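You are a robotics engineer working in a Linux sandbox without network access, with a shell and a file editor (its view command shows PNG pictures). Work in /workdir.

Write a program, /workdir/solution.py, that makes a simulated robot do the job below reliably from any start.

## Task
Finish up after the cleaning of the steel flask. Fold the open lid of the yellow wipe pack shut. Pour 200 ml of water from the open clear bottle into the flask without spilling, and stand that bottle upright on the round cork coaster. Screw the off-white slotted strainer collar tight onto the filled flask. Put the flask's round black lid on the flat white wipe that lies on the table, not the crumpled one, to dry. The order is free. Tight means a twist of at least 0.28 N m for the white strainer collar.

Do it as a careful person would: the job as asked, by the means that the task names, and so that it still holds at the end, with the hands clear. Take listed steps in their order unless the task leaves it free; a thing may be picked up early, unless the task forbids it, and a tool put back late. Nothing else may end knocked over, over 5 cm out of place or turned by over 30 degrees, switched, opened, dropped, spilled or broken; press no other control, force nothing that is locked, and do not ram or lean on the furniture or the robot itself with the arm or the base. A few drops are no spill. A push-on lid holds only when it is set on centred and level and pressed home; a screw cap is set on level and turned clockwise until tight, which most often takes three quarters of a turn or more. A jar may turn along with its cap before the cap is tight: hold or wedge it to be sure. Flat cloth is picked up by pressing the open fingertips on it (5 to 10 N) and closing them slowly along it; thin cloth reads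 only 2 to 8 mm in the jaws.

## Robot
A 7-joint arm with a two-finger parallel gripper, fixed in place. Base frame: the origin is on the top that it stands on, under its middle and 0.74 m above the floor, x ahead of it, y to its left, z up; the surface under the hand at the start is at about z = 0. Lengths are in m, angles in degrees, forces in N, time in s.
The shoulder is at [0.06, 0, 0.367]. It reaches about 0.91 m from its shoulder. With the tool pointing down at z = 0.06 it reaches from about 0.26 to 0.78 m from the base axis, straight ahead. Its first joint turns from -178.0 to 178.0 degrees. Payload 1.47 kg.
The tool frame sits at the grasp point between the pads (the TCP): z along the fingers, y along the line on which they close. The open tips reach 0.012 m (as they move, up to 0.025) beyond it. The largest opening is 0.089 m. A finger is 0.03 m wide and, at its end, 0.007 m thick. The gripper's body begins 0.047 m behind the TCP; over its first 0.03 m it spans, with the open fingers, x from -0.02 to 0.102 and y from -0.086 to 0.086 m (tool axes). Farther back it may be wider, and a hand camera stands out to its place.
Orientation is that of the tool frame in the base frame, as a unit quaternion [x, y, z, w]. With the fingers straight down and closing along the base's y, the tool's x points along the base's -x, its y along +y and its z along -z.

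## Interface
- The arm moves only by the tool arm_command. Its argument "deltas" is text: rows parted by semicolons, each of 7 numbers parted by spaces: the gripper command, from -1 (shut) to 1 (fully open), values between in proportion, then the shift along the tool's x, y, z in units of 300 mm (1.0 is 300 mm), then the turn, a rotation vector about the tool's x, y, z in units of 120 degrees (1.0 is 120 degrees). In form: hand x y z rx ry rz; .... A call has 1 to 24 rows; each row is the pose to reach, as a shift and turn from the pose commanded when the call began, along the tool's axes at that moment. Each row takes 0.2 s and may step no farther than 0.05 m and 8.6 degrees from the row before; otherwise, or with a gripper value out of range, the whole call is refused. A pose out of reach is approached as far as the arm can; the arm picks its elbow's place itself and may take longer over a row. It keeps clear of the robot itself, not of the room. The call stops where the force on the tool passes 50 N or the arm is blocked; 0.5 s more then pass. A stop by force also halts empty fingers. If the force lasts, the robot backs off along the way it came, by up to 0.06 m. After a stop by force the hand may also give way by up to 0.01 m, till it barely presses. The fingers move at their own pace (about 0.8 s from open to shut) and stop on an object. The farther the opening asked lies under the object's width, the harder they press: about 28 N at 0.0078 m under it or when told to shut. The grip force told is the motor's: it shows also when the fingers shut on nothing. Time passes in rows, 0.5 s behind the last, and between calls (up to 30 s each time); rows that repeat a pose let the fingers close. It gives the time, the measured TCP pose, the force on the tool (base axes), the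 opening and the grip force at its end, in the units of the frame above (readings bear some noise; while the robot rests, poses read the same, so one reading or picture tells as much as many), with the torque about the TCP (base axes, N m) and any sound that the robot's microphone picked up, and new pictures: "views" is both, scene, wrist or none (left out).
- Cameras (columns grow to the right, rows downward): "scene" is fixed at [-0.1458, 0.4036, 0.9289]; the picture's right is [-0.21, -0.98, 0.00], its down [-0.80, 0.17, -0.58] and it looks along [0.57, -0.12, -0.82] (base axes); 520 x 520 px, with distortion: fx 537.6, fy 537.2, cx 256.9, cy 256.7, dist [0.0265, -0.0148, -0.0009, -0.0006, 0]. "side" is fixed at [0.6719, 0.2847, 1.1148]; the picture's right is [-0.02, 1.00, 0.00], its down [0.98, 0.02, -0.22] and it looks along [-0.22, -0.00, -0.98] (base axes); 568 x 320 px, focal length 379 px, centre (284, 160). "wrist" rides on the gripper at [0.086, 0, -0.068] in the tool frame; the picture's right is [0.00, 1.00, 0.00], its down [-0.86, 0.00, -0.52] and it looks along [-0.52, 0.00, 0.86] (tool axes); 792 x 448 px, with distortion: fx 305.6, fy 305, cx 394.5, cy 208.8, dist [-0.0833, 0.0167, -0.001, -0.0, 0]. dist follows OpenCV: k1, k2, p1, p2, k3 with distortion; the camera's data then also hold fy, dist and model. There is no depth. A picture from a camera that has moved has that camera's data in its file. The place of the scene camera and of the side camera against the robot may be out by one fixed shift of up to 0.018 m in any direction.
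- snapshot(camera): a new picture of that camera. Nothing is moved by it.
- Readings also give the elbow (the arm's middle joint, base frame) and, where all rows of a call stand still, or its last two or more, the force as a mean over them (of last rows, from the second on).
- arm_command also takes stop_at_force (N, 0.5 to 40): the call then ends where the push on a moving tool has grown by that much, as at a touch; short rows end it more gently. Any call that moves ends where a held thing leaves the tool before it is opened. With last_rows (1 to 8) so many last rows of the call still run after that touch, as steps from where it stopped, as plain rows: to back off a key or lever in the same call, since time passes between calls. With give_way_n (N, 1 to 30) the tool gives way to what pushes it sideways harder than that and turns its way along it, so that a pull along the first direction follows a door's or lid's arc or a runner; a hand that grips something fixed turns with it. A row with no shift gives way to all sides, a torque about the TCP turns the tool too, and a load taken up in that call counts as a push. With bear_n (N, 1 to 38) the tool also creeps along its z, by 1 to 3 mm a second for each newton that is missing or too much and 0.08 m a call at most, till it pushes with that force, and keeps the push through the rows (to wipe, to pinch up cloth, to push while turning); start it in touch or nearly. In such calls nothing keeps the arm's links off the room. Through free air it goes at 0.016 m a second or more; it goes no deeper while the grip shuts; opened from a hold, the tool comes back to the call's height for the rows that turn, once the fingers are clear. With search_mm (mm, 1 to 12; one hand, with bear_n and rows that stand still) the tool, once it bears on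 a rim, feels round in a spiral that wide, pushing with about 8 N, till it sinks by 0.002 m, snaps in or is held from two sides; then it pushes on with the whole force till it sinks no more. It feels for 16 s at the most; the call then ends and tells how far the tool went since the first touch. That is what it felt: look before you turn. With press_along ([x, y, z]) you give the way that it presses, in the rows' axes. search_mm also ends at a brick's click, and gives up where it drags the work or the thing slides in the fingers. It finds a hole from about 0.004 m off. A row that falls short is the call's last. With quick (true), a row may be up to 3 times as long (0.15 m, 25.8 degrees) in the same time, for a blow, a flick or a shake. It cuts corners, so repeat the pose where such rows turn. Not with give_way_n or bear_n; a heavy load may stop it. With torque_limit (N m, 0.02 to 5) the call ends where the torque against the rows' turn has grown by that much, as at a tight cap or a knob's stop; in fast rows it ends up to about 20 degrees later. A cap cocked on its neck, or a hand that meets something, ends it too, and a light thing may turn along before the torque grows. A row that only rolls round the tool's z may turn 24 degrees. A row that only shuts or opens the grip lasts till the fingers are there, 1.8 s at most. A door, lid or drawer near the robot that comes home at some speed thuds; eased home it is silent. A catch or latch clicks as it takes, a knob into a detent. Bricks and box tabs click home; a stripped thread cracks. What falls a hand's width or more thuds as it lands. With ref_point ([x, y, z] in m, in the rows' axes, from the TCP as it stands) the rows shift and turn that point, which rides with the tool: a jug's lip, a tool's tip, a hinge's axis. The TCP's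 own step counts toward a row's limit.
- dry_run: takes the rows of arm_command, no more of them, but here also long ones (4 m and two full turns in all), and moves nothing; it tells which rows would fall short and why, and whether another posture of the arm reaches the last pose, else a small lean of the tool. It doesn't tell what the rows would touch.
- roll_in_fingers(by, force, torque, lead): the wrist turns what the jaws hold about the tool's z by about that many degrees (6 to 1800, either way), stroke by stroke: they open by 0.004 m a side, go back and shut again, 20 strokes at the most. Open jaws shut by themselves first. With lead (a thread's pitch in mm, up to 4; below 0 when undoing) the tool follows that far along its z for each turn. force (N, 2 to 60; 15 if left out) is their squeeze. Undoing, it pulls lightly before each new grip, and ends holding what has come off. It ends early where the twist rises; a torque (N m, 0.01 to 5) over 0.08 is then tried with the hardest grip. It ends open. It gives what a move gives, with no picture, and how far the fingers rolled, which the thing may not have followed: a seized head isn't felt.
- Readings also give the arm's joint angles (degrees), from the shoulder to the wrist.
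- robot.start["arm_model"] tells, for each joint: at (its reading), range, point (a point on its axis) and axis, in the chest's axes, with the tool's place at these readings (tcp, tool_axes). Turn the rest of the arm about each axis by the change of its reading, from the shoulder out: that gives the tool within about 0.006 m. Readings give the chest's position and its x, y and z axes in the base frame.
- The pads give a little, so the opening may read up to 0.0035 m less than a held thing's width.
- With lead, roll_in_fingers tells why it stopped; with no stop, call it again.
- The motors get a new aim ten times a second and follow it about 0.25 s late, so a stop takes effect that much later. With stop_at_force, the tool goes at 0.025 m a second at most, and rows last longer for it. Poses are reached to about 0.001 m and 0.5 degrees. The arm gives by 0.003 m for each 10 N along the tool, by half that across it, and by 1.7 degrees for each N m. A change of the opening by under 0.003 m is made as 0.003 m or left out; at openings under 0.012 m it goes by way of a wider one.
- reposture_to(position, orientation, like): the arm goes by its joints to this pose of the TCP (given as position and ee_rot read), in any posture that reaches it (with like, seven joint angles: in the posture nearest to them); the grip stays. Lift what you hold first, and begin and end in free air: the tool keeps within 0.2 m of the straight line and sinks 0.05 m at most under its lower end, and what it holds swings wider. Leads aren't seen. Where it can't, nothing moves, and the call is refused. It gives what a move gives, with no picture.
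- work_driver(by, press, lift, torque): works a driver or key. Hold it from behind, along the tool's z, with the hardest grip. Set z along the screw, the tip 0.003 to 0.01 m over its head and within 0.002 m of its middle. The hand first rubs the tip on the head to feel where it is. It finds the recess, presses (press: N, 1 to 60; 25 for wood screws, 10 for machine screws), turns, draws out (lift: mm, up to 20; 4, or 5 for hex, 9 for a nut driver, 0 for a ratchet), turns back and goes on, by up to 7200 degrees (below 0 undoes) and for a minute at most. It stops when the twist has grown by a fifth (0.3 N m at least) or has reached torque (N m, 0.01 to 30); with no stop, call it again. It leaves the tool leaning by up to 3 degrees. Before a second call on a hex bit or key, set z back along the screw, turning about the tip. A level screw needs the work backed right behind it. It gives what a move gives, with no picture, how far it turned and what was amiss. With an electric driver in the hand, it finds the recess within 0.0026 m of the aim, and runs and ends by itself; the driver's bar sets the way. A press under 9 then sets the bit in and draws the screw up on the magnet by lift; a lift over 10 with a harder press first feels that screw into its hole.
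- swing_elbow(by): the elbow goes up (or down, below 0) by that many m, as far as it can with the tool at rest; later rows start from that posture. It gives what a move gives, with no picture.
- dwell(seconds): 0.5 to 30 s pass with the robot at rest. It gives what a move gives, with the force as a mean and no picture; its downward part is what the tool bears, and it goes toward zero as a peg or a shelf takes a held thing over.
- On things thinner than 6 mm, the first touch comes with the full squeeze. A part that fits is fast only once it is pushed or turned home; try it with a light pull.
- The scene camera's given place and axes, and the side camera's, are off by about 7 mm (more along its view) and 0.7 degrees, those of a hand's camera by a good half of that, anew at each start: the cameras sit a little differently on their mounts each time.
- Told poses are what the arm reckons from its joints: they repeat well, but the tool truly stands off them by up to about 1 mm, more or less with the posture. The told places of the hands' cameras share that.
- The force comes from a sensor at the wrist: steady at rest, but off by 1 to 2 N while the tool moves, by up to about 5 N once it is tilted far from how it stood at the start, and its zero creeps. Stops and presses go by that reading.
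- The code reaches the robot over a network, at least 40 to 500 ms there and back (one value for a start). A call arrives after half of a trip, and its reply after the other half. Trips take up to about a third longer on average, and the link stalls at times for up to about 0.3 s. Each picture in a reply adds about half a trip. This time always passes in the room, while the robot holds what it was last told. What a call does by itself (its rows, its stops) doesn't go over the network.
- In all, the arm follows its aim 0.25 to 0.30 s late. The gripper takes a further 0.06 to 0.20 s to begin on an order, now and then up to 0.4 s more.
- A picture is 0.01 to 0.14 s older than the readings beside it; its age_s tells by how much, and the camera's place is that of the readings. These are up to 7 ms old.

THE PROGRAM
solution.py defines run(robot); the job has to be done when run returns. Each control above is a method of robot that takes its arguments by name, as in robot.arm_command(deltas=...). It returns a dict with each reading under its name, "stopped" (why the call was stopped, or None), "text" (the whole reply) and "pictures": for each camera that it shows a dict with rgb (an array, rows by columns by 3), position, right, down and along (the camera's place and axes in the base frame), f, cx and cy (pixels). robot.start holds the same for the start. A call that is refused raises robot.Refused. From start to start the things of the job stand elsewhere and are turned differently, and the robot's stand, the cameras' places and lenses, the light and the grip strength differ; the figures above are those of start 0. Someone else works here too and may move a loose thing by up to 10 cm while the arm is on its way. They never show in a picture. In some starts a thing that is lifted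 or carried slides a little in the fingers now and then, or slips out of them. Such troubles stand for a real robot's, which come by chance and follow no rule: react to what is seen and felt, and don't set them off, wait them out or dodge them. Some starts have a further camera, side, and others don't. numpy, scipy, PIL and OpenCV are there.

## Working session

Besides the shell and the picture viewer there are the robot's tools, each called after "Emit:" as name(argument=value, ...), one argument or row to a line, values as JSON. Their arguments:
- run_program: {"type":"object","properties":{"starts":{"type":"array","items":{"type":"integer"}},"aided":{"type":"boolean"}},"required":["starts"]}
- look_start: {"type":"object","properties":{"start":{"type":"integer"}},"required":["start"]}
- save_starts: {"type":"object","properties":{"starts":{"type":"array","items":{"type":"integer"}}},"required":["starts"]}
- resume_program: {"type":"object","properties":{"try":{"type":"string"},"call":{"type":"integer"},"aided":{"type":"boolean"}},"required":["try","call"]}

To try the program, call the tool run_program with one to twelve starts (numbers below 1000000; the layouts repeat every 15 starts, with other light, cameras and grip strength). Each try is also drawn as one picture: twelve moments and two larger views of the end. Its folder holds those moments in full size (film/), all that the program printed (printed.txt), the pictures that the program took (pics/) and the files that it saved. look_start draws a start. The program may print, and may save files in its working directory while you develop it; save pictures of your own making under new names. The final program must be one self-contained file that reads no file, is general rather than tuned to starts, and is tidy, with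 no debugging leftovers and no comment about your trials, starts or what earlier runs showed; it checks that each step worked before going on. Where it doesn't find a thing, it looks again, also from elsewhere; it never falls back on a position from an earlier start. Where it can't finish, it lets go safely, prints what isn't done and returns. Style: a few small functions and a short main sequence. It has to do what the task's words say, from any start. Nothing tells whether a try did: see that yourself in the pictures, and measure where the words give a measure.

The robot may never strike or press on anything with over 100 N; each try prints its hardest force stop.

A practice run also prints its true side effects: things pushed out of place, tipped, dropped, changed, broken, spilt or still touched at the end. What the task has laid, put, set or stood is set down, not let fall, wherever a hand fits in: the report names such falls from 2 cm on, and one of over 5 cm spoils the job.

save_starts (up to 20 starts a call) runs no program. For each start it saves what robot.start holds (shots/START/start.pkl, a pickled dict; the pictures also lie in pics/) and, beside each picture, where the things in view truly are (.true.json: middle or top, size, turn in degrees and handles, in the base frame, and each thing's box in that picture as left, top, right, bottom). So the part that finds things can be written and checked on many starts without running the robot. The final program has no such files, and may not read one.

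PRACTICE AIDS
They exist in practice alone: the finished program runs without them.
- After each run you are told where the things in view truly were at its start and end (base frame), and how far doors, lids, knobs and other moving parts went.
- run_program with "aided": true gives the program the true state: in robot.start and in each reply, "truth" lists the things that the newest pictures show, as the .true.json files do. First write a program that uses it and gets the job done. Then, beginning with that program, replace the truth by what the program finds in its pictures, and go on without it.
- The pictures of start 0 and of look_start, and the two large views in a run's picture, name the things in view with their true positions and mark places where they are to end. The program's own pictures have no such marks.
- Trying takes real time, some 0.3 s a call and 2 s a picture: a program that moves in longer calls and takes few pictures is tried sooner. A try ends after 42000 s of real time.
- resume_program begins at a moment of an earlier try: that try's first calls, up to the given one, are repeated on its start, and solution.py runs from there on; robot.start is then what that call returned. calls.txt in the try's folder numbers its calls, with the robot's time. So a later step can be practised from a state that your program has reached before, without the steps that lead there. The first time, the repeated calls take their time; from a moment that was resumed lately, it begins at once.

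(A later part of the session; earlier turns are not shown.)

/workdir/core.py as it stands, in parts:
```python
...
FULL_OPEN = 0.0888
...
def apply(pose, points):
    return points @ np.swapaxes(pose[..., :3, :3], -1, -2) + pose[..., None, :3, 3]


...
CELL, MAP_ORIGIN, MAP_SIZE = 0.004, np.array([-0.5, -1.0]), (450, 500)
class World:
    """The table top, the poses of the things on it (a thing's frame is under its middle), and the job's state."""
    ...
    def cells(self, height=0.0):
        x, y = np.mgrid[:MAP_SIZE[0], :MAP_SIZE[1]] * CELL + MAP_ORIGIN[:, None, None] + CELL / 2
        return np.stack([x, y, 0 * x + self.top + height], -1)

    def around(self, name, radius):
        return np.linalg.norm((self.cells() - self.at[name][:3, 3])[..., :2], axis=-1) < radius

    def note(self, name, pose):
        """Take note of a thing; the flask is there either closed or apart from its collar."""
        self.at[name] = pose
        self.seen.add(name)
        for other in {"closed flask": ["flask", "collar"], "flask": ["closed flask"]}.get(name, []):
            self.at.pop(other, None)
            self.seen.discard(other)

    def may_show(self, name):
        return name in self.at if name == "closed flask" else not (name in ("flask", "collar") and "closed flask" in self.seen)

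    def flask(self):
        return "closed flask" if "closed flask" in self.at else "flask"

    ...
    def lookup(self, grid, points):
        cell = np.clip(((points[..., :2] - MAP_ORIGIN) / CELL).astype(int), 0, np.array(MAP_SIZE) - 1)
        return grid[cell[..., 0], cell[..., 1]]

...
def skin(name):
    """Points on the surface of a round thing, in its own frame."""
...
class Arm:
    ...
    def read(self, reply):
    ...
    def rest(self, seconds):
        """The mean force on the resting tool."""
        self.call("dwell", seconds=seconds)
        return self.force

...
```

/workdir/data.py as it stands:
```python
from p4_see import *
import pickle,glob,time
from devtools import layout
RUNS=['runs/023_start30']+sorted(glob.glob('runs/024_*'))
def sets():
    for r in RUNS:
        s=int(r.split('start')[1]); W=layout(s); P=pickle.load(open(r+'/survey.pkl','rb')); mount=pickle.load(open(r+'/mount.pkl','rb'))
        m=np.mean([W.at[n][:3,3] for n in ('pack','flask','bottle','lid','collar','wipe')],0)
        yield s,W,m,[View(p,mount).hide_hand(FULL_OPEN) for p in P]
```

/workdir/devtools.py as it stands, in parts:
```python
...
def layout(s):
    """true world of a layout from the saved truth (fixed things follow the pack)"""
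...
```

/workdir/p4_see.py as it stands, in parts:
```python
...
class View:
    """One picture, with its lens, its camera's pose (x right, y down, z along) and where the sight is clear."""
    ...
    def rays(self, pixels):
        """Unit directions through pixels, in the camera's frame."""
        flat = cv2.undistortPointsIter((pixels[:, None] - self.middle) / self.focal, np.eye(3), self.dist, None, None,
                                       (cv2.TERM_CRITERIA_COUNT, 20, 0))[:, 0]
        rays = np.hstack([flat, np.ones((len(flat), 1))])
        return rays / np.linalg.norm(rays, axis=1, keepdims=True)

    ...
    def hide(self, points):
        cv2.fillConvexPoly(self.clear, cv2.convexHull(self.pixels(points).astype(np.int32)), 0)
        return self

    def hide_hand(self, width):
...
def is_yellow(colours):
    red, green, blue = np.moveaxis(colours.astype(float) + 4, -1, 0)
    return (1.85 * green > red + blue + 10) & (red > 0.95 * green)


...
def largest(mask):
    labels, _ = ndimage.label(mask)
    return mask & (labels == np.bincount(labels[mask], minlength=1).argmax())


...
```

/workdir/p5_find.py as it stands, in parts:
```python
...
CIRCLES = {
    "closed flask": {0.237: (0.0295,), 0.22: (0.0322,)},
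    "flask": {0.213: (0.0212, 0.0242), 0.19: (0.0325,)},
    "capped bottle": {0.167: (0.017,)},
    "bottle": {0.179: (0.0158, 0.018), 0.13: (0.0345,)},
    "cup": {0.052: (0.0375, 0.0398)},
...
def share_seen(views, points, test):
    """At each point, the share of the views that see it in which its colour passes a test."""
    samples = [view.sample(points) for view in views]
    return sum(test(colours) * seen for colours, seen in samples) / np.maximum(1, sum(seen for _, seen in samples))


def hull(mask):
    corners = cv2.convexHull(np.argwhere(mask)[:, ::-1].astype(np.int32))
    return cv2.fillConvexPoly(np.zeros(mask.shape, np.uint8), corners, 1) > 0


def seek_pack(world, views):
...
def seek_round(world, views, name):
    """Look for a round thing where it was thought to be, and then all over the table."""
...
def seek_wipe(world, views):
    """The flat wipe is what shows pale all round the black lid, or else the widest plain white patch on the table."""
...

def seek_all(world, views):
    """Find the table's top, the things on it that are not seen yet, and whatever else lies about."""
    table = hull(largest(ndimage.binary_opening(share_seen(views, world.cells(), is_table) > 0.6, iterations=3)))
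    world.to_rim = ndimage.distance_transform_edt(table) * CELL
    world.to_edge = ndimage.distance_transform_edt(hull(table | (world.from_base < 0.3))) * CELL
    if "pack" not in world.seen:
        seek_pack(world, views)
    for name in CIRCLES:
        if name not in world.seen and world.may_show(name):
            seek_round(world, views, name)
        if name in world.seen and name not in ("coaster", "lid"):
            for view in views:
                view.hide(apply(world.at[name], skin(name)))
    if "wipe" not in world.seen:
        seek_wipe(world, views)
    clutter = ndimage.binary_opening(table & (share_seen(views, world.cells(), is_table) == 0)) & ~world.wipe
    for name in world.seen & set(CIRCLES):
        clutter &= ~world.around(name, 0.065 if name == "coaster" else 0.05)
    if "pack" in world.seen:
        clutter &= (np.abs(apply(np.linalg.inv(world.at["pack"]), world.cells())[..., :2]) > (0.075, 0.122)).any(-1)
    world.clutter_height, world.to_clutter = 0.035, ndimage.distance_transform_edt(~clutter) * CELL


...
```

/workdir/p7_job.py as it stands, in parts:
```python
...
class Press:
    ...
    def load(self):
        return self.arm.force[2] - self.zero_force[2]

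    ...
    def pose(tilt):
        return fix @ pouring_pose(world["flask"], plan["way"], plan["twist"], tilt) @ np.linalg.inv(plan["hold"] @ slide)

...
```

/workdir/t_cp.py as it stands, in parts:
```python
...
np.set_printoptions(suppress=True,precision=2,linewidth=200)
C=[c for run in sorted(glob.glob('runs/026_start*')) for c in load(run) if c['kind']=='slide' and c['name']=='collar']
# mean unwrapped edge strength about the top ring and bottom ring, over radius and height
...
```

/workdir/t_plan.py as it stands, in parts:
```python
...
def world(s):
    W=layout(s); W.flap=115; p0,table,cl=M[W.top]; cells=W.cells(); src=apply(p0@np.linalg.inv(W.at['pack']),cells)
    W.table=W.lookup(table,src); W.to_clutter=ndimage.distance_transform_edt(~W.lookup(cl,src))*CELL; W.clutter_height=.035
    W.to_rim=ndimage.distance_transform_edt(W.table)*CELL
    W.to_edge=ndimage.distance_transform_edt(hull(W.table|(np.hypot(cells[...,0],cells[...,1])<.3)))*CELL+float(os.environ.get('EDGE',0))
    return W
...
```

View /workdir/v/m.png

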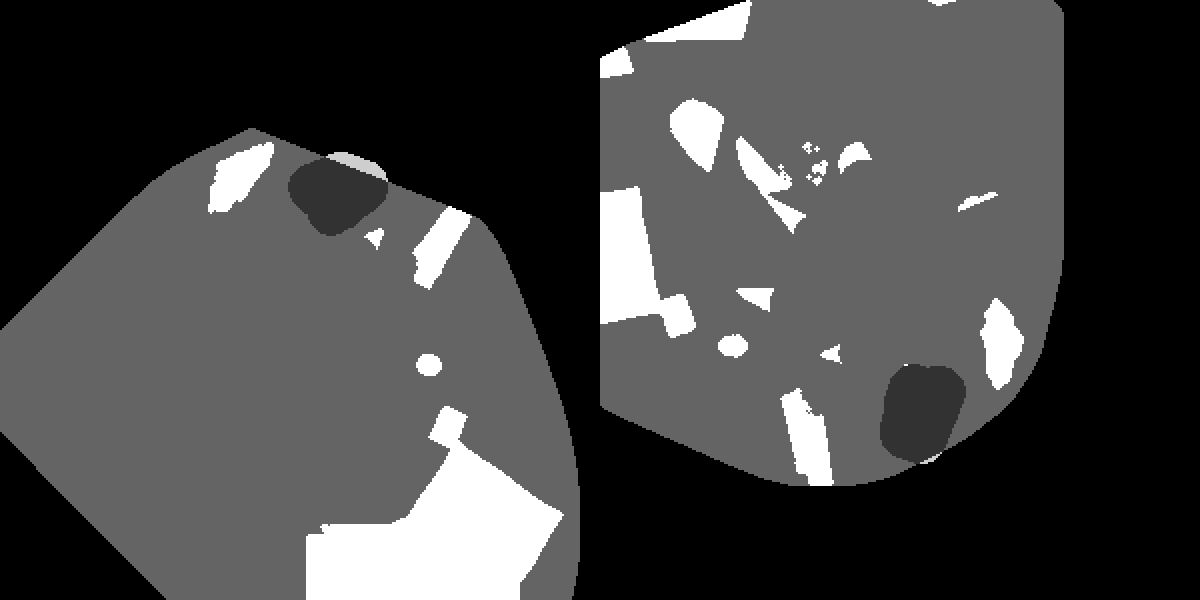

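```bash
cd /workdir && cat t_flap.py | head -20; sed -n 1,75p runs/026_start53/log.txt | cut -c1-260 | grep -vE "reach 0.012 score 0.[4-9]|press"; python3 - <<'E'
import cv2,numpy as np,glob
f=sorted(glob.glob('runs/026_start48/pics/*wrist.png')); print(len(f),f[:8])
I=[cv2.imread(x) for x in f[7:13]]
cv2.imwrite('v/m.png',np.vstack([np.hstack(I[k:k+2]) for k in (0,2,4)]))
E
```

```text
from data import *
from p5_find import *
import json
def load(run,ns,mount):
    out=[]
    for f in sorted(glob.glob(run+'/pics/*wrist.png'),key=lambda f:int(f.split('/')[-1].split('_')[0]))[1:][ns]:
        f=f[:-4]; d=json.load(open(f+'.json')); d['rgb']=cv2.imread(f+'.png')[...,::-1].copy(); out.append(View(d,mount).hide_hand(FULL_OPEN))
    return out
def prof(V,pack):
    def score(pose, angle):
        layer = overlay(V, flap_pose(pose, angle) @ shift(0.028), 0.055, 0.001)
        return outline_score(layer, 0.001, [0.012], (0.016, 0.0355))[53:58, 53:58].max()
    for p in (pack,pack@spin(Z,180.)): print('  ',' '.join('%2d'%(100*score(p,a)) for a in range(30,155,5)))
if __name__=='__main__':
    r='runs/025_start45'
    V=load(r,slice(6,12),pickle.load(open(r+'/mount.pkl','rb'))); prof(V,layout(0).at['pack'])
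    for s,T,m,V in sets(): print(s); prof(V[6:],T.at['pack'])
   41 #30 top 0.2721 middle [ 0.363 -0.056  0.274] mount (array([ 0.003, -0.003,  0.002]), array([ 0.285, -0.046,  0.283]))
   87 #61   pack 6 0.64 [0.652 0.082 0.272] [0.3 0.1 0. ]
   87 #61   find flask 6 reach 0.65 score 0.38 [0.662 0.406 0.272] d 
   87 #61   find capped bottle 6 reach 0.65 score 0.38 [0.531 0.451 0.272] d 
   87 #61   find bottle 6 reach 0.65 score 0.43 [0.434 0.312 0.272] d 
   87 #61   find cup 6 reach 0.65 score 0.67 [0.771 0.312 0.272] d 
   87 #61   find coaster 6 reach 0.65 score 0.33 [0.609 0.344 0.272] d 
   87 #61   find collar 6 reach 0.65 score 0.54 [0.607 0.326 0.272] d 
   87 #61   find lid 6 reach 0.65 score 0.67 [0.504 0.152 0.272] d 
   87 #61 seen {'bottle': [0.4345, 0.3123], 'capped bottle': [0.5307, 0.4515], 'collar': [0.6069, 0.3268], 'cup': [0.7701, 0.3117], 'flask': [0.6612, 0.4054], 'lid': [0.5037, 0.1522], 'pack': [0.652, 0.0825], 'wipe': [0.3184, 0.1987]} flap 115 views [37, 41, 4
  141 #88   find coaster 5 reach 0.65 score 0.21 [0.624 0.137 0.272] d 
  141 #88 seen {'bottle': [0.4345, 0.3123], 'capped bottle': [0.5307, 0.4515], 'collar': [0.6069, 0.3268], 'cup': [0.7701, 0.3117], 'flask': [0.6612, 0.4054], 'lid': [0.5037, 0.1522], 'pack': [0.652, 0.0825], 'wipe': [0.3184, 0.1987]} flap 115 views [68, 72, 7
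  177 #111   find coaster 4 reach 0.65 score 0.24 [0.653 0.095 0.272] d 
  177 #111 seen {'bottle': [0.4345, 0.3123], 'capped bottle': [0.5307, 0.4515], 'collar': [0.6069, 0.3268], 'cup': [0.7701, 0.3117], 'flask': [0.6612, 0.4054], 'lid': [0.5037, 0.1522], 'pack': [0.652, 0.0825], 'wipe': [0.3184, 0.1987]} flap 115 views [94, 100,
  177 #111 STEP fold the wipe pack's lid shut
  183 #112 plan n 494 cost 2.3 pitch 70 q [  5.   3.  -1.  67.   6.  95. -21.] real 218
  188 #116   pack 1 0.52 [0.656 0.084 0.272] [3.6 1.6 0. ]
  207 #127   touch True dz -0.9 z 0.3531 F [-0.4  0.2  1.5]
  212 #130   reply click None F [ 1.31  0.38 11.41] w 0.0 
  253 #157   pack 4 0.52 [0.655 0.083 0.272] [-0.2  0.1  0. ]
  253 #157   find capped bottle 4 reach 0.012 score 0.00 [0.465 0.385 0.272] d [-66. -66.   0.]
  253 #157   find capped bottle 4 reach 0.65 score 0.00 [-0.375 -0.753  0.272] d 
  253 #157   find coaster 4 reach 0.65 score 0.32 [0.672 0.095 0.272] d 
  253 #157 seen {'bottle': [0.4344, 0.3126], 'collar': [0.6083, 0.327], 'cup': [0.7703, 0.3118], 'flask': [0.6616, 0.4061], 'lid': [0.5041, 0.1525], 'pack': [0.655, 0.083], 'wipe': [0.3309, 0.1929]} flap 0 views [143, 147, 151, 157] real 305
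  297 #182   find coaster 5 reach 0.65 score 0.30 [0.689 0.083 0.272] d 
  297 #182 seen {'bottle': [0.4344, 0.3126], 'capped bottle': [0.5334, 0.4577], 'collar': [0.6083, 0.327], 'cup': [0.7703, 0.3118], 'flask': [0.6616, 0.4061], 'lid': [0.5041, 0.1525], 'pack': [0.655, 0.083], 'wipe': [0.3309, 0.1929]} flap 0 views [162, 166, 17
  339 #209   find coaster 5 reach 0.65 score 0.35 [0.693 0.104 0.272] d 
  339 #209 seen {'bottle': [0.4344, 0.3126], 'capped bottle': [0.5334, 0.4577], 'collar': [0.6083, 0.327], 'cup': [0.7703, 0.3118], 'flask': [0.6616, 0.4061], 'lid': [0.5041, 0.1525], 'pack': [0.655, 0.083], 'wipe': [0.3309, 0.1929]} flap 0 views [189, 193, 19
  339 #209 STEP pour 200 ml into the flask
  339 #209 TROUBLE found no clear way ['pour:1142', 'cheapest:325']
  385 #231   pack 4 0.52 [0.655 0.083 0.272] [-0.1  0.3  0. ]
  385 #231   find flask 4 reach 0.012 score 0.39 [0.662 0.406 0.272] d [0.8 0.  0. ]
  385 #231   find capped bottle 4 reach 0.012 score 0.00 [0.467 0.392 0.272] d [-66. -66.   0.]
  385 #231   find capped bottle 4 reach 0.65 score 0.23 [0.523 0.43  0.272] d 
  385 #231   find coaster 4 reach 0.65 score 0.33 [0.672 0.095 0.272] d 
  385 #231 seen {'bottle': [0.4344, 0.3125], 'collar': [0.6081, 0.3271], 'cup': [0.7701, 0.3117], 'flask': [0.6618, 0.4055], 'lid': [0.5039, 0.1524], 'pack': [0.6549, 0.0828], 'wipe': [0.3339, 0.1934]} flap 0 views [216, 220, 225, 231] real 445
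  426 #256   find coaster 5 reach 0.65 score 0.31 [0.689 0.083 0.272] d 
  426 #256 seen {'bottle': [0.4344, 0.3125], 'capped bottle': [0.5336, 0.4576], 'collar': [0.6081, 0.3271], 'cup': [0.7701, 0.3117], 'flask': [0.6618, 0.4055], 'lid': [0.5039, 0.1524], 'pack': [0.6549, 0.0828], 'wipe': [0.3339, 0.1934]} flap 0 views [236, 240,
  466 #282   find coaster 5 reach 0.65 score 0.35 [0.696 0.106 0.272] d 
  466 #282 seen {'bottle': [0.4344, 0.3125], 'capped bottle': [0.5336, 0.4576], 'collar': [0.6081, 0.3271], 'cup': [0.7701, 0.3117], 'flask': [0.6618, 0.4055], 'lid': [0.5039, 0.1524], 'pack': [0.6549, 0.0828], 'wipe': [0.3339, 0.1934]} flap 0 views [263, 267,
  466 #282 STEP pour 200 ml into the flask
  466 #282 TROUBLE found no clear way ['pour:1142', 'cheapest:325']
  510 #303   pack 4 0.52 [0.655 0.083 0.272] [-0.  -0.1  0. ]
  510 #303   find flask 4 reach 0.012 score 0.38 [0.662 0.406 0.272] d [0.7 0.7 0. ]
  510 #303   find capped bottle 4 reach 0.012 score -0.00 [0.468 0.392 0.272] d [-66. -66.   0.]
  510 #303   find capped bottle 4 reach 0.65 score 0.00 [-0.375 -0.753  0.272] d 
  510 #303   find coaster 4 reach 0.65 score 0.32 [0.672 0.095 0.272] d 
  510 #303 seen {'bottle': [0.4346, 0.3128], 'collar': [0.6081, 0.3273], 'cup': [0.7701, 0.3121], 'flask': [0.6625, 0.4062], 'lid': [0.504, 0.1526], 'pack': [0.6551, 0.0831], 'wipe': [0.3344, 0.2009]} flap 0 views [289, 293, 297, 303] real 580
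  552 #328   find coaster 5 reach 0.65 score 0.31 [0.689 0.083 0.272] d 
  552 #328 seen {'bottle': [0.4346, 0.3128], 'capped bottle': [0.5334, 0.4578], 'collar': [0.6081, 0.3273], 'cup': [0.7701, 0.3121], 'flask': [0.6625, 0.4062], 'lid': [0.504, 0.1526], 'pack': [0.6551, 0.0831], 'wipe': [0.3344, 0.2009]} flap 0 views [308, 312, 
  592 #354   find coaster 5 reach 0.65 score 0.35 [0.693 0.103 0.272] d 
  592 #354 seen {'bottle': [0.4346, 0.3128], 'capped bottle': [0.5334, 0.4578], 'collar': [0.6081, 0.3273], 'cup': [0.7701, 0.3121], 'flask': [0.6625, 0.4062], 'lid': [0.504, 0.1526], 'pack': [0.6551, 0.0831], 'wipe': [0.3344, 0.2009]} flap 0 views [335, 339, 
  592 #354 STEP pour 200 ml into the flask
  592 #354 TROUBLE found no clear way ['pour:1142', 'cheapest:325']
91 ['runs/026_start48/pics/000_wrist.png', 'runs/026_start48/pics/008_wrist.png', 'runs/026_start48/pics/013_wrist.png', 'runs/026_start48/pics/019_wrist.png', 'runs/026_start48/pics/024_wrist.png', 'runs/026_start48/pics/030_wrist.png', 'runs/026_start48/pics/035_wrist.png', 'runs/026_start48/pics/044_wrist.png']
```

View /workdir/v/m.png

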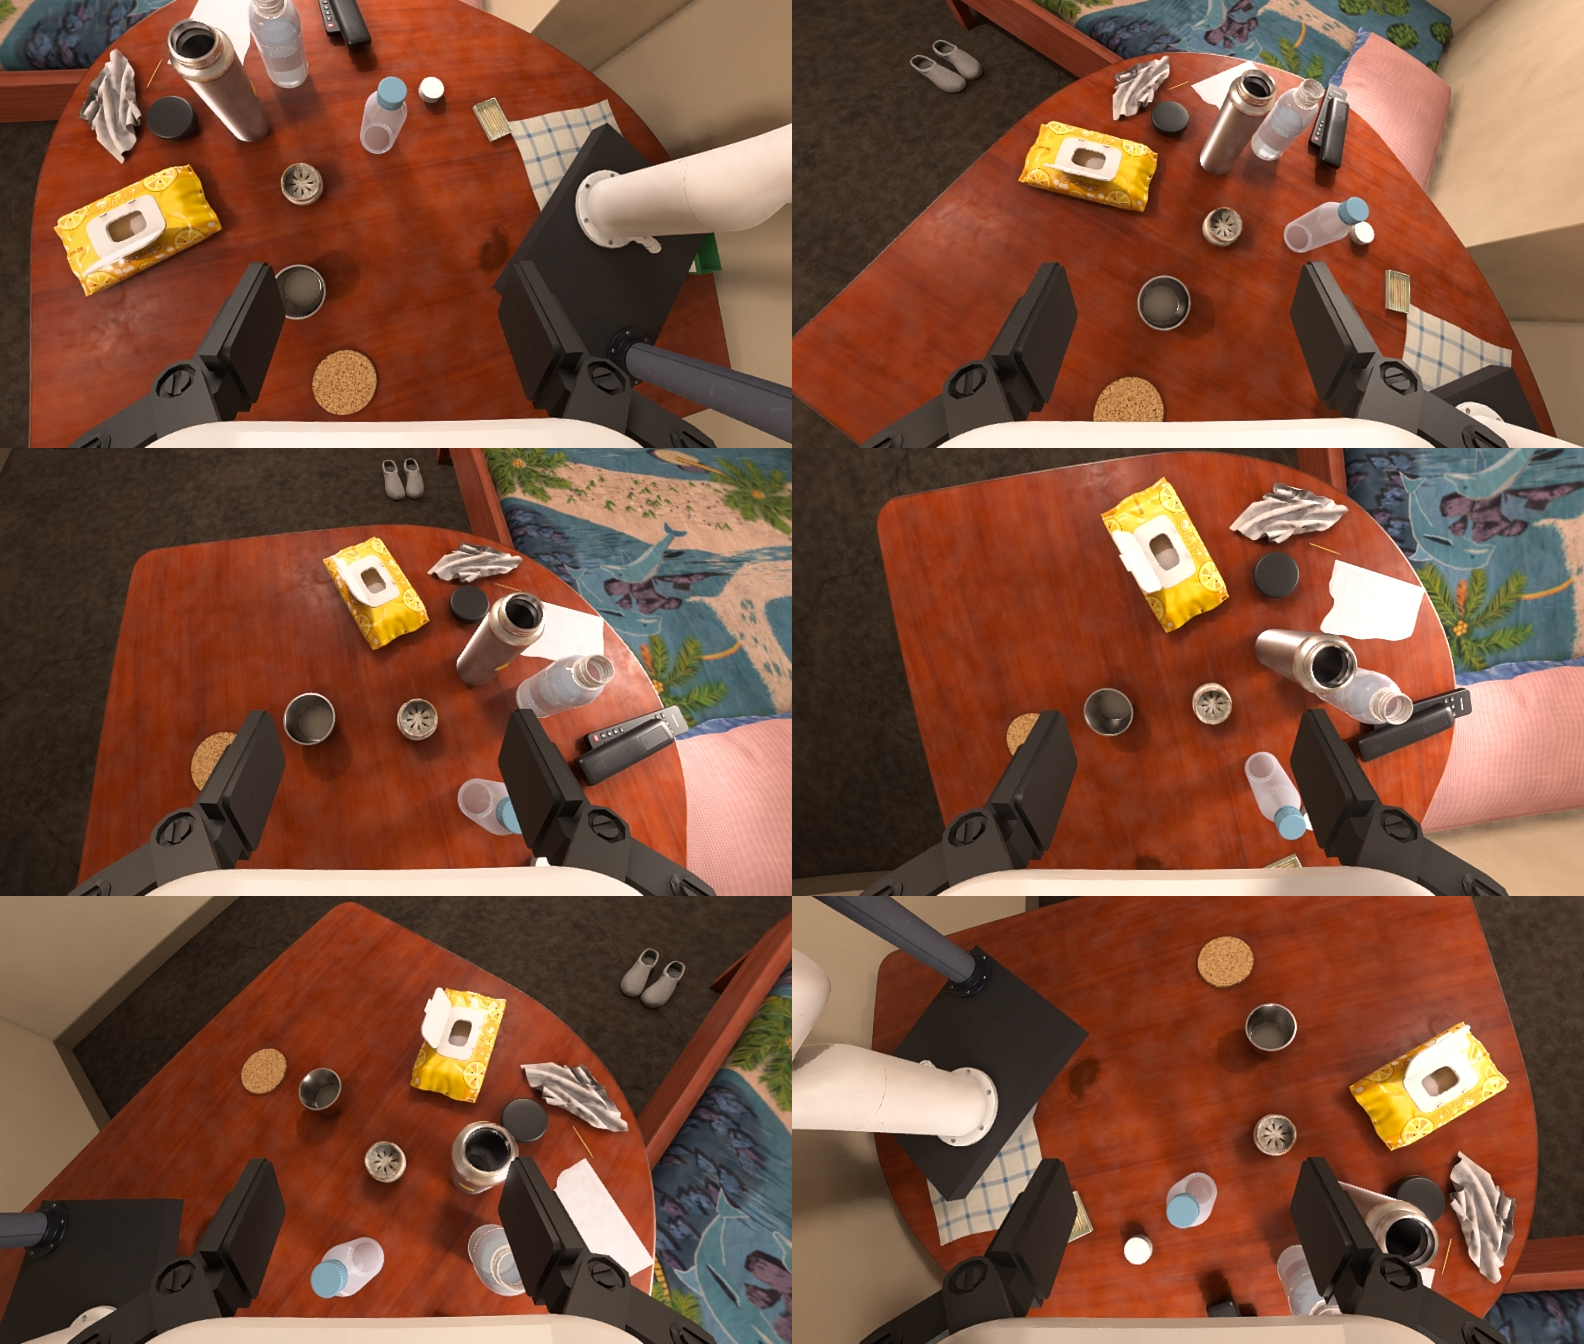

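```bash
cd /workdir && cat > replay.py <<'E'
from p7_job import *
from devtools import layout
import json,glob,re,pickle
def pic(f):
    d=json.load(open(f[:-4]+'.json')); d['rgb']=cv2.imread(f)[...,::-1].copy(); return d
def rounds(run):
    """list of (step before, views); first is the bearings round"""
    log=open(run+'/log.txt').read(); top=float(re.search(r'top (\S+)',log)[1]); mount=pickle.load(open(run+'/mount.pkl','rb'))
    F=[f for f in sorted(glob.glob(run+'/pics/*wrist.png'),key=lambda f:int(f.split('/')[-1].split('_')[0]))[1:]]
    Zs=np.array([json.load(open(f[:-4]+'.json'))['position'][2] for f in F]); hi=np.abs(Zs-top-.5)<.003; hi[:6]|=np.abs(Zs[:6]-Zs[0])<.003
    F=[f for f,h in zip(F,hi) if h]; R=[]; step=''
    for l in log.splitlines():
        if 'STEP' in l: step=l.split('STEP ')[1]
        if ' seen ' in l: R.append((step,len(eval(re.search(r'views (\[.*?\])',l)[1])))); step='-'
    R=[('bearings',len(F)-sum(n for _,n in R))]+R; k=0
    for s,n in R:
        yield s,(lambda fs=F[k:k+n]:[View(pic(f),mount).hide_hand(FULL_OPEN) for f in fs]); k+=n
def top_of(run): return float(re.search(r'top (\S+)',open(run+'/log.txt').read())[1])
E
python3 - <<'E'
from replay import *
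np.set_printoptions(suppress=True,precision=2)
I=[]
for run in sorted(glob.glob('runs/026_start*')):
    s=int(run[-2:]); T=layout(s); m=np.mean([p[:3,3] for p in T.at.values()],0)
    print(s,[len(v()) for _,v in rounds(run)][:4],re.search(r'top.*?mount',open(run+'/log.txt').read())[0],m)
    sc=pic(run+'/pics/000_scene.png'); y=ndimage.binary_opening(is_yellow(sc['rgb']),iterations=2); im=sc['rgb'].copy(); im[y]=(0,0,255); im[largest(y)]=(0,255,0)
    im=cv2.resize(im,(380,380),interpolation=cv2.INTER_AREA); cv2.putText(im,str(s),(10,30),0,1,(255,255,0),2); I.append(im[...,::-1])
cv2.imwrite('v/m.png',np.vstack([np.hstack(I[k:k+4]) for k in (0,4,8)]))
E
```

```text
46 [6, 6, 6, 6] top 0.2692 middle [0.477 0.166 0.274] mount [0.54 0.29 0.27]
47 [6, 6, 6, 5] top 0.2701 middle [ 0.462 -0.261  0.274] mount [ 0.62 -0.17  0.27]
48 [6, 6, 5, 5] top 0.0012 middle [0.515 0.361 0.053] mount [0.53 0.29 0.  ]
49 [6, 6, 6, 6] top 0.0007 middle [0.426 0.363 0.065] mount [0.46 0.24 0.  ]
50 [6, 6, 6, 6] top 0.0013 middle [0.553 0.378 0.128] mount [0.5  0.27 0.  ]
51 [6, 6, 6, 6] top 0.2702 middle [0.536 0.212 0.274] mount [0.56 0.31 0.27]
52 [6, 6, 6, 6] top 0.2702 middle [ 0.578 -0.16   0.274] mount [ 0.67 -0.11  0.27]
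53 [6, 6, 5, 4] top 0.2721 middle [ 0.363 -0.056  0.274] mount [0.59 0.3  0.27]
54 [6, 6, 6, 6] top 0.2701 middle [ 0.471 -0.431  0.275] mount [ 0.55 -0.31  0.27]
55 [6, 6, 6, 6] top 0.2712 middle [0.547 0.169 0.274] mount [0.56 0.29 0.27]
59 [6, 6, 6, 6] top 0.0007 middle [0.51  0.369 0.083] mount [0.55 0.23 0.  ]
60 [6, 6, 6, 6] top 0.0007 middle [0.535 0.353 0.037] mount [0.52 0.26 0.  ]
```

View /workdir/v/m.png

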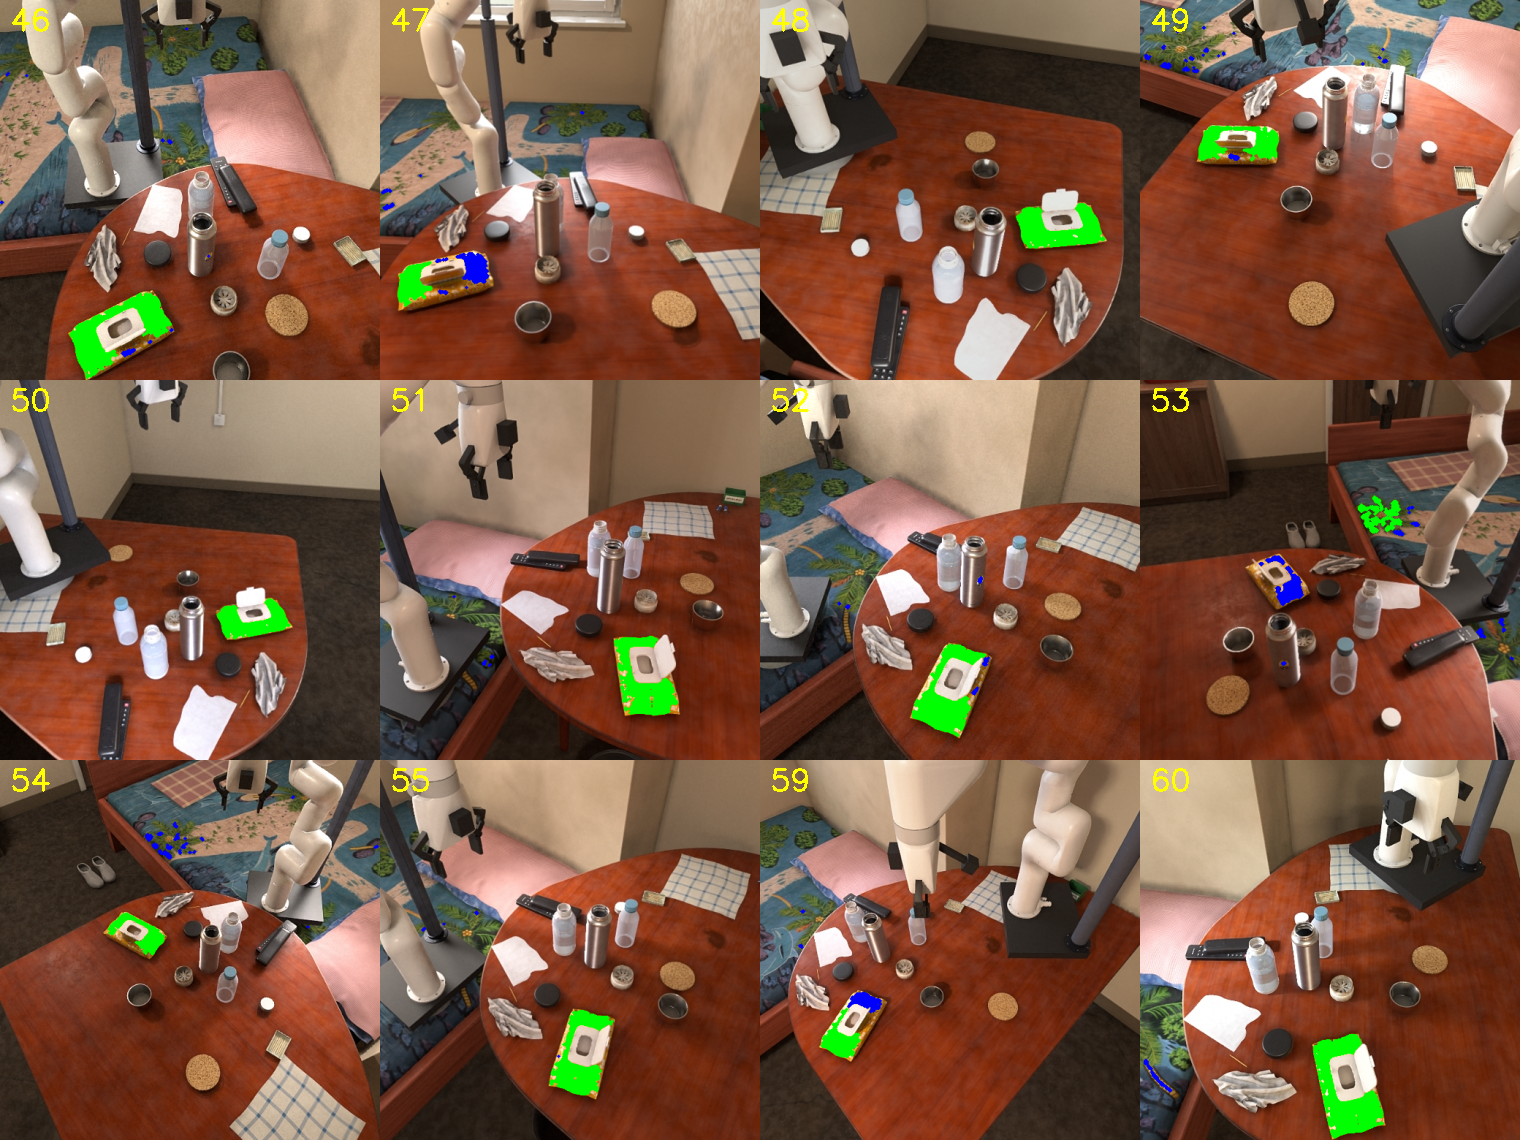

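```bash
cd /workdir
python3 - <<'E'
s=open('p5_find.py').read()
a=s.index('def seek_all'); 
s=s[:a]+'''def seek_table(world, views):
    table = hull(largest(ndimage.binary_opening(share_seen(views, world.cells(), is_table) > 0.45, iterations=3)))
    world.to_rim = ndimage.distance_transform_edt(table) * CELL
    world.to_edge = ndimage.distance_transform_edt(hull(table | (world.from_base < 0.3))) * CELL


def seek_clutter(world, views):
    """Whatever else hides the table is taken for something low that lies there."""
    clutter = ndimage.binary_opening((world.to_rim > 0) & (share_seen(views, world.cells(), is_table) == 0)) & ~world.wipe
    for name in world.seen & set(CIRCLES):
        clutter &= ~world.around(name, 0.065 if name == "coaster" else 0.05)
    if "pack" in world.seen:
        clutter &= (np.abs(apply(np.linalg.inv(world.at["pack"]), world.cells())[..., :2]) > (0.075, 0.122)).any(-1)
    world.clutter_height, world.to_clutter = 0.035, ndimage.distance_transform_edt(~clutter) * CELL


def seek_all(world, views):
    """Find the table's top and the things on it that are not seen yet; what is found no longer counts as hiding the rest."""
    seek_table(world, views)
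    if "pack" not in world.seen:
        seek_pack(world, views)
    for name in CIRCLES:
        if name not in world.seen and world.may_show(name):
            seek_round(world, views, name)
        if name in world.seen and name not in ("coaster", "lid"):
            for view in views:
                view.hide(apply(world.at[name], skin(name)))
    seek_table(world, views)
    if "wipe" not in world.seen:
        seek_wipe(world, views)
    seek_clutter(world, views)
    if len(world.seen) > 2:
        world.middle = np.mean([world.at[name][:3, 3] for name in world.seen], 0)


def first_guess(scene, top):
    """Roughly where the things are: between the middle of the scene camera's picture and the yellow on the table."""
    yellow, table = (cv2.GaussianBlur(np.float32(test(scene.rgb)), (0, 0), size) for test, size in ((is_yellow, 10), (is_table, 35)))
    pixel = (cv2.minMaxLoc(yellow * table)[3] + scene.middle) / 2
    ray = scene.pose[:3, :3] @ scene.rays(pixel[None])[0]
    return scene.pose[:3, 3] + ray * (top - scene.pose[2, 3]) / ray[2]
'''
open('p5_find.py','w').write(s)
E
cat > t_replay.py <<'E'
from replay import *
import sys,time
np.set_printoptions(suppress=True,precision=2,linewidth=200)
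I=[]
for run in sys.argv[1:]:
    s=int(run.split('start')[1]); T=layout(s); W=World(top_of(run)); W.middle=first_guess(View(pic(run+'/pics/000_scene.png')),W.top); print(s,'guess',W.middle[:2]); out=[]
    for k,(step,views) in enumerate(rounds(run)):
        if step!='-': W.seen=set()
        if 'fold' in step: W.flap=0
        if 'set the collar' in step: W.note('closed flask',W.at['flask']); W.seen=set()
        seek_all(W,views())
        e={n:np.linalg.norm((W.at[n]-T.at[n])[:2,3])*1e3 for n in W.seen if n in T.at}
        print('  %-12s'%step[:12],'missing',sorted({'pack','bottle','coaster','lid','wipe','cup','capped bottle',W.flask()}-W.seen),'wipe',((W.at['wipe']-T.at['wipe'])[:2,3]*1e3).round() if 'wipe' in W.seen else '','rim %.0f'%(W.lookup(W.to_rim,T.at['wipe'][:3,3])*1e3),'area %.3f'%((W.to_rim>0).sum()*CELL**2),{n:round(v) for n,v in e.items() if v>3 and n!='wipe'},flush=True)
        out.append((step,copy(W))); out[-1][1].at=dict(W.at); out[-1][1].seen=set(W.seen)
        if k==1: I.append(np.uint8((W.to_rim>0)*100+(W.to_clutter==0)*155-W.wipe*50)[::-1,::-1])
    for _,w in out:
        for a in ('from_base','to_rim','to_edge','to_clutter'): setattr(w,a,np.float16(getattr(w,a)))
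    pickle.dump(out,open(run+'/worlds.pkl','wb'))
    cv2.imwrite(run+'/map.png',I[-1])
E
(python3 t_replay.py runs/026_start{46,47,48,49,50,51} > v/a.txt 2>&1 & python3 t_replay.py runs/026_start{52,53,54,55,59,60} > v/b.txt 2>&1; wait); cat v/a.txt v/b.txt | cut -c1-150
```

```text
46 guess [0.47 0.22]
  bearings     missing [] wipe [2. 6.] rim 91 area 0.905 {}
               missing [] wipe [1. 7.] rim 91 area 0.896 {}
  fold the wip missing [] wipe [1. 6.] rim 91 area 0.937 {}
  pour 200 ml  missing [] wipe [-5. 14.] rim 93 area 0.939 {'bottle': 9}
  stand the bo missing [] wipe [1. 6.] rim 95 area 0.938 {'bottle': 349}
  put the blac missing [] wipe [-1.  6.] rim 91 area 0.936 {'lid': 153, 'bottle': 349}
  set the coll missing [] wipe [-1.  6.] rim 95 area 0.941 {'lid': 153, 'bottle': 349}
  screw the co missing [] wipe [-1.  6.] rim 91 area 0.939 {'lid': 153, 'bottle': 349}
47 guess [ 0.46 -0.26]
  bearings     missing [] wipe [ 19. -16.] rim 189 area 1.543 {}
               missing [] wipe [ 20. -16.] rim 190 area 1.545 {}
  fold the wip missing ['wipe'] wipe  rim 161 area 1.402 {}
  -            missing [] wipe [ 19. -16.] rim 112 area 0.922 {}
  pour 200 ml  missing [] wipe [ 20. -17.] rim 163 area 1.409 {}
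  stand the bo missing [] wipe [6. 5.] rim 158 area 1.386 {'pack': 3, 'bottle': 412}
  put the blac missing [] wipe [5. 7.] rim 158 area 1.388 {'lid': 162, 'bottle': 412}
  set the coll missing [] wipe [4. 8.] rim 158 area 1.377 {'lid': 164, 'pack': 3, 'bottle': 413}
  screw the co missing [] wipe [4. 8.] rim 150 area 1.328 {'lid': 164, 'bottle': 412}
  screw the co missing ['bottle', 'coaster'] wipe [4. 8.] rim 156 area 1.351 {'lid': 164}
  screw the co missing ['bottle', 'coaster'] wipe [4. 8.] rim 153 area 1.348 {'lid': 163}
  screw the co missing [] wipe [5. 8.] rim 156 area 1.353 {'lid': 164, 'bottle': 412}
  put the flas missing [] wipe [4. 9.] rim 97 area 0.941 {'lid': 164, 'pack': 3, 'bottle': 412}
48 guess [0.51 0.42]
  bearings     missing [] wipe [  1. -15.] rim 123 area 1.260 {}
               missing [] wipe [  8. -22.] rim 122 area 1.234 {}
  -            missing [] wipe [  8. -22.] rim 37 area 1.194 {}
  -            missing [] wipe [  8. -22.] rim 113 area 1.132 {}
  fold the wip missing [] wipe [-3. -3.] rim 97 area 1.184 {'pack': 3}
  pour 200 ml  missing [] wipe [-7. 11.] rim 98 area 1.190 {'pack': 3, 'bottle': 3}
  stand the bo missing [] wipe [-5. -4.] rim 97 area 1.185 {'bottle': 532}
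  put the blac missing [] wipe [-4. -8.] rim 120 area 1.236 {'pack': 3, 'bottle': 531}
  put the blac missing [] wipe [-5. -6.] rim 120 area 1.234 {'pack': 3, 'bottle': 531}
  put the blac missing [] wipe [ -3. -11.] rim 119 area 1.235 {'pack': 3, 'bottle': 531}
  put the blac missing [] wipe [-5. -6.] rim 120 area 1.239 {'pack': 3, 'bottle': 531}
  put the blac missing [] wipe [ -2. -12.] rim 119 area 1.232 {'pack': 3, 'bottle': 532}
  set the coll missing [] wipe [  3. -17.] rim 120 area 1.232 {'pack': 4, 'bottle': 531}
  screw the co missing [] wipe [  1. -14.] rim 119 area 1.229 {'pack': 3, 'bottle': 531}
49 guess [0.46 0.32]
  bearings     missing [] wipe [-5. -4.] rim 112 area 1.208 {}
               missing [] wipe [-5. -4.] rim 93 area 1.153 {}
  fold the wip missing [] wipe [-5. -4.] rim 82 area 1.153 {'pack': 4, 'coaster': 3}
  pour 200 ml  missing [] wipe [-6. -3.] rim 80 area 1.157 {'pack': 4}
  stand the bo missing [] wipe [-5. -4.] rim 89 area 1.161 {'pack': 4, 'coaster': 4, 'bottle': 560}
  put the blac missing [] wipe [-15.   8.] rim 109 area 1.177 {'lid': 164, 'pack': 4, 'coaster': 3, 'bottle': 557}
  set the coll missing [] wipe [-14.   6.] rim 115 area 1.207 {'lid': 166, 'pack': 4, 'coaster': 4, 'bottle': 557}
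  screw the co missing [] wipe [-14.   6.] rim 82 area 1.121 {'lid': 166, 'pack': 4, 'coaster': 3, 'bottle': 556}
50 guess [0.45 0.43]
  bearings     missing [] wipe [-5. -3.] rim 122 area 1.289 {}
               missing [] wipe [-4. -5.] rim 86 area 1.152 {}
  fold the wip missing [] wipe [-4. -4.] rim 79 area 1.163 {}
  pour 200 ml  missing [] wipe [-5. -3.] rim 79 area 1.167 {'bottle': 4}
  stand the bo missing [] wipe [-4. -4.] rim 93 area 1.131 {'coaster': 3, 'bottle': 560}
  put the blac missing [] wipe [-4. -4.] rim 105 area 1.121 {'lid': 30, 'pack': 3, 'bottle': 559}
  put the blac missing [] wipe [-14.   1.] rim 101 area 1.111 {'lid': 164, 'pack': 3, 'bottle': 559}
  set the coll missing [] wipe [-16.   2.] rim 109 area 1.129 {'lid': 164, 'pack': 3, 'bottle': 559}
  screw the co missing [] wipe [-13.   2.] rim 108 area 1.132 {'lid': 163, 'bottle': 559}
51 guess [0.57 0.19]
  bearings     missing [] wipe [1. 6.] rim 183 area 1.546 {}
               missing [] wipe [1. 7.] rim 183 area 1.543 {}
  fold the wip missing [] wipe [-4. 10.] rim 156 area 1.363 {}
  pour 200 ml  missing [] wipe [-4. 10.] rim 157 area 1.372 {'lid': 3, 'bottle': 17}
  stand the bo missing ['bottle', 'coaster'] wipe [-3.  9.] rim 156 area 1.360 {'lid': 3}
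  put the blac missing [] wipe [-7.  8.] rim 160 area 1.388 {'lid': 181, 'bottle': 312}
  set the coll missing [] wipe [-7.  8.] rim 156 area 1.362 {'lid': 181, 'bottle': 312}
  screw the co missing [] wipe [-7.  8.] rim 160 area 1.371 {'lid': 181, 'bottle': 312}
52 guess [ 0.58 -0.2 ]
  bearings     missing [] wipe [3. 3.] rim 173 area 1.450 {}
               missing [] wipe [3. 3.] rim 173 area 1.447 {}
  fold the wip missing [] wipe [4. 2.] rim 93 area 0.895 {}
  pour 200 ml  missing [] wipe [3. 3.] rim 104 area 0.898 {}
  stand the bo missing ['bottle', 'coaster'] wipe [3. 3.] rim 104 area 0.899 {}
  put the blac missing ['bottle', 'coaster'] wipe [2. 4.] rim 104 area 0.898 {'lid': 149}
  set the coll missing ['bottle', 'coaster'] wipe [2. 4.] rim 92 area 0.896 {'flask': 46, 'lid': 149}
  set the coll missing ['bottle', 'coaster'] wipe [2. 4.] rim 92 area 0.896 {'lid': 149}
  screw the co missing ['bottle', 'coaster'] wipe [2. 4.] rim 94 area 0.896 {'lid': 149}
  put the flas missing ['bottle', 'coaster'] wipe [2. 4.] rim 92 area 0.896 {'lid': 149}
53 guess [0.55 0.1 ]
  bearings     missing [] wipe [1. 4.] rim 136 area 0.995 {'flask': 5, 'cup': 3, 'collar': 4, 'lid': 4, 'capped bottle': 7, 'coaster': 4, 'pack': 4}
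               missing [] wipe [2. 3.] rim 133 area 0.983 {'flask': 7, 'cup': 3, 'collar': 5, 'lid': 4, 'capped bottle': 11, 'coaster': 5, 'pack': 4}
  -            missing [] wipe [2. 3.] rim 95 area 0.905 {'flask': 7, 'cup': 3, 'collar': 5, 'lid': 4, 'capped bottle': 11, 'coaster': 5, 'pack': 4}
  -            missing [] wipe [2. 3.] rim 11 area 1.260 {'flask': 7, 'cup': 3, 'collar': 5, 'lid': 4, 'capped bottle': 11, 'coaster': 5, 'pack': 4}
  fold the wip missing ['capped bottle'] wipe [-0.  2.] rim 92 area 1.038 {'flask': 6, 'cup': 3, 'collar': 4, 'lid': 3, 'coaster': 4}
  -            missing [] wipe [-0.  2.] rim 206 area 1.648 {'flask': 6, 'cup': 3, 'collar': 4, 'lid': 3, 'capped bottle': 4, 'coaster': 4}
  -            missing [] wipe [-0.  2.] rim 168 area 0.524 {'flask': 6, 'cup': 3, 'collar': 4, 'lid': 3, 'capped bottle': 4, 'coaster': 4}
  pour 200 ml  missing ['capped bottle'] wipe [-0.  3.] rim 92 area 1.038 {'flask': 6, 'cup': 3, 'collar': 4, 'lid': 3, 'coaster': 5}
  -            missing [] wipe [-0.  3.] rim 208 area 1.660 {'flask': 6, 'cup': 3, 'collar': 4, 'lid': 3, 'capped bottle': 4, 'coaster': 5}
  -            missing [] wipe [-0.  3.] rim 17 area 0.384 {'flask': 6, 'cup': 3, 'collar': 4, 'lid': 3, 'capped bottle': 4, 'coaster': 5}
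  pour 200 ml  missing ['capped bottle'] wipe [-8.  9.] rim 92 area 1.035 {'flask': 5, 'cup': 3, 'collar': 4, 'lid': 3, 'coaster': 4}
  -            missing [] wipe [-8.  9.] rim 212 area 1.676 {'flask': 5, 'cup': 3, 'collar': 4, 'lid': 3, 'capped bottle': 4, 'coaster': 4}
  -            missing [] wipe [-8.  9.] rim 16 area 0.380 {'flask': 5, 'cup': 3, 'collar': 4, 'lid': 3, 'capped bottle': 4, 'coaster': 4}
  pour 200 ml  missing ['capped bottle'] wipe [-0.  1.] rim 92 area 1.031 {'flask': 6, 'cup': 3, 'collar': 4, 'lid': 3, 'coaster': 4}
  -            missing [] wipe [-0.  1.] rim 208 area 1.663 {'flask': 6, 'cup': 3, 'collar': 4, 'lid': 3, 'capped bottle': 3, 'coaster': 4}
  -            missing [] wipe [-0.  1.] rim 0 area 1.250 {'flask': 6, 'cup': 3, 'collar': 4, 'lid': 3, 'capped bottle': 3, 'coaster': 4}
  pour 200 ml  missing [] wipe [4. 4.] rim 97 area 0.933 {'collar': 3, 'capped bottle': 4, 'coaster': 3}
  pour 200 ml  missing ['pack'] wipe [1. 5.] rim 156 area 1.361 {'bottle': 4, 'coaster': 3}
  stand the bo missing ['pack'] wipe [3. 4.] rim 156 area 1.359 {'bottle': 394, 'coaster': 3}
  put the blac missing ['pack'] wipe [2. 6.] rim 160 area 1.378 {'bottle': 394, 'lid': 194, 'capped bottle': 3, 'coaster': 3}
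  set the coll missing [] wipe [3. 5.] rim 152 area 1.341 {'flask': 196, 'bottle': 394, 'lid': 194, 'coaster': 4}
  set the coll missing [] wipe [3. 5.] rim 152 area 1.340 {'bottle': 394, 'lid': 194, 'capped bottle': 3, 'coaster': 4}
  screw the co missing [] wipe [3. 5.] rim 152 area 1.346 {'bottle': 394, 'lid': 194, 'coaster': 4}
  put the flas missing ['pack'] wipe [3. 5.] rim 156 area 1.356 {'bottle': 394, 'lid': 194, 'capped bottle': 3, 'coaster': 3}
54 guess [ 0.48 -0.41]
  bearings     missing [] wipe [ 9. -7.] rim 129 area 1.189 {}
               missing [] wipe [4. 1.] rim 129 area 1.190 {}
  fold the wip missing [] wipe [4. 1.] rim 181 area 1.525 {'cup': 3}
  pour 200 ml  missing [] wipe [ 9. -8.] rim 180 area 1.522 {}
  stand the bo missing ['bottle', 'coaster'] wipe [ 9. -7.] rim 181 area 1.522 {'cup': 3}
  put the blac missing ['bottle', 'coaster'] wipe [ 6. -0.] rim 181 area 1.525 {'cup': 3, 'lid': 149}
  set the coll missing ['bottle', 'coaster'] wipe [ 6. -0.] rim 182 area 1.525 {'cup': 3, 'lid': 149}
  screw the co missing ['bottle', 'coaster'] wipe [ 6. -0.] rim 182 area 1.524 {'cup': 4, 'lid': 149}
55 guess [0.57 0.14]
  bearings     missing ['pack'] wipe [3. 3.] rim 187 area 1.566 {'coaster': 4}
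               missing ['pack'] wipe [2. 5.] rim 186 area 1.559 {'coaster': 3}
  fold the wip missing [] wipe [3. 3.] rim 152 area 1.326 {'coaster': 3}
  pour 200 ml  missing [] wipe [2. 5.] rim 148 area 1.310 {'coaster': 3}
  stand the bo missing [] wipe [2. 6.] rim 152 area 1.332 {'bottle': 350, 'coaster': 4}
  put the blac missing [] wipe [-2.  6.] rim 152 area 1.337 {'bottle': 350, 'lid': 175, 'coaster': 4}
  set the coll missing [] wipe [-2.  6.] rim 148 area 1.313 {'bottle': 350, 'lid': 175, 'coaster': 4}
  screw the co missing [] wipe [-2.  6.] rim 97 area 0.944 {'bottle': 350, 'lid': 175, 'coaster': 4}
59 guess [0.52 0.34]
  bearings     missing [] wipe [-3. -5.] rim 123 area 1.250 {}
               missing [] wipe [-4. -3.] rim 114 area 1.169 {}
  fold the wip missing [] wipe [-4. -2.] rim 104 area 1.210 {}
  pour 200 ml  missing [] wipe [-6. -2.] rim 87 area 1.206 {'bottle': 3, 'pack': 3}
  stand the bo missing [] wipe [-5. -2.] rim 106 area 1.220 {'bottle': 609, 'pack': 3}
  put the blac missing [] wipe [-8. -2.] rim 86 area 1.137 {'bottle': 608, 'lid': 149, 'pack': 3}
  set the coll missing [] wipe [-9. -2.] rim 95 area 1.158 {'bottle': 609, 'lid': 149, 'pack': 3}
  screw the co missing [] wipe [-9. -1.] rim 82 area 1.152 {'bottle': 609, 'lid': 149, 'pack': 3}
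60 guess [0.52 0.38]
  bearings     missing [] wipe [-5. -1.] rim 115 area 1.254 {}
               missing [] wipe [-6. -1.] rim 89 area 1.168 {}
  fold the wip missing [] wipe [-5. -2.] rim 79 area 1.189 {}
  pour 200 ml  missing [] wipe [-7.  1.] rim 79 area 1.188 {'bottle': 4}
  stand the bo missing [] wipe [-5. -2.] rim 90 area 1.198 {'bottle': 476}
  put the blac missing [] wipe [-10.  -1.] rim 111 area 1.206 {'bottle': 474, 'lid': 167}
  set the coll missing [] wipe [-10.  -1.] rim 80 area 1.152 {'bottle': 475, 'lid': 167}
  screw the co missing [] wipe [-10.  -1.] rim 79 area 1.149 {'bottle': 474, 'lid': 167}
```

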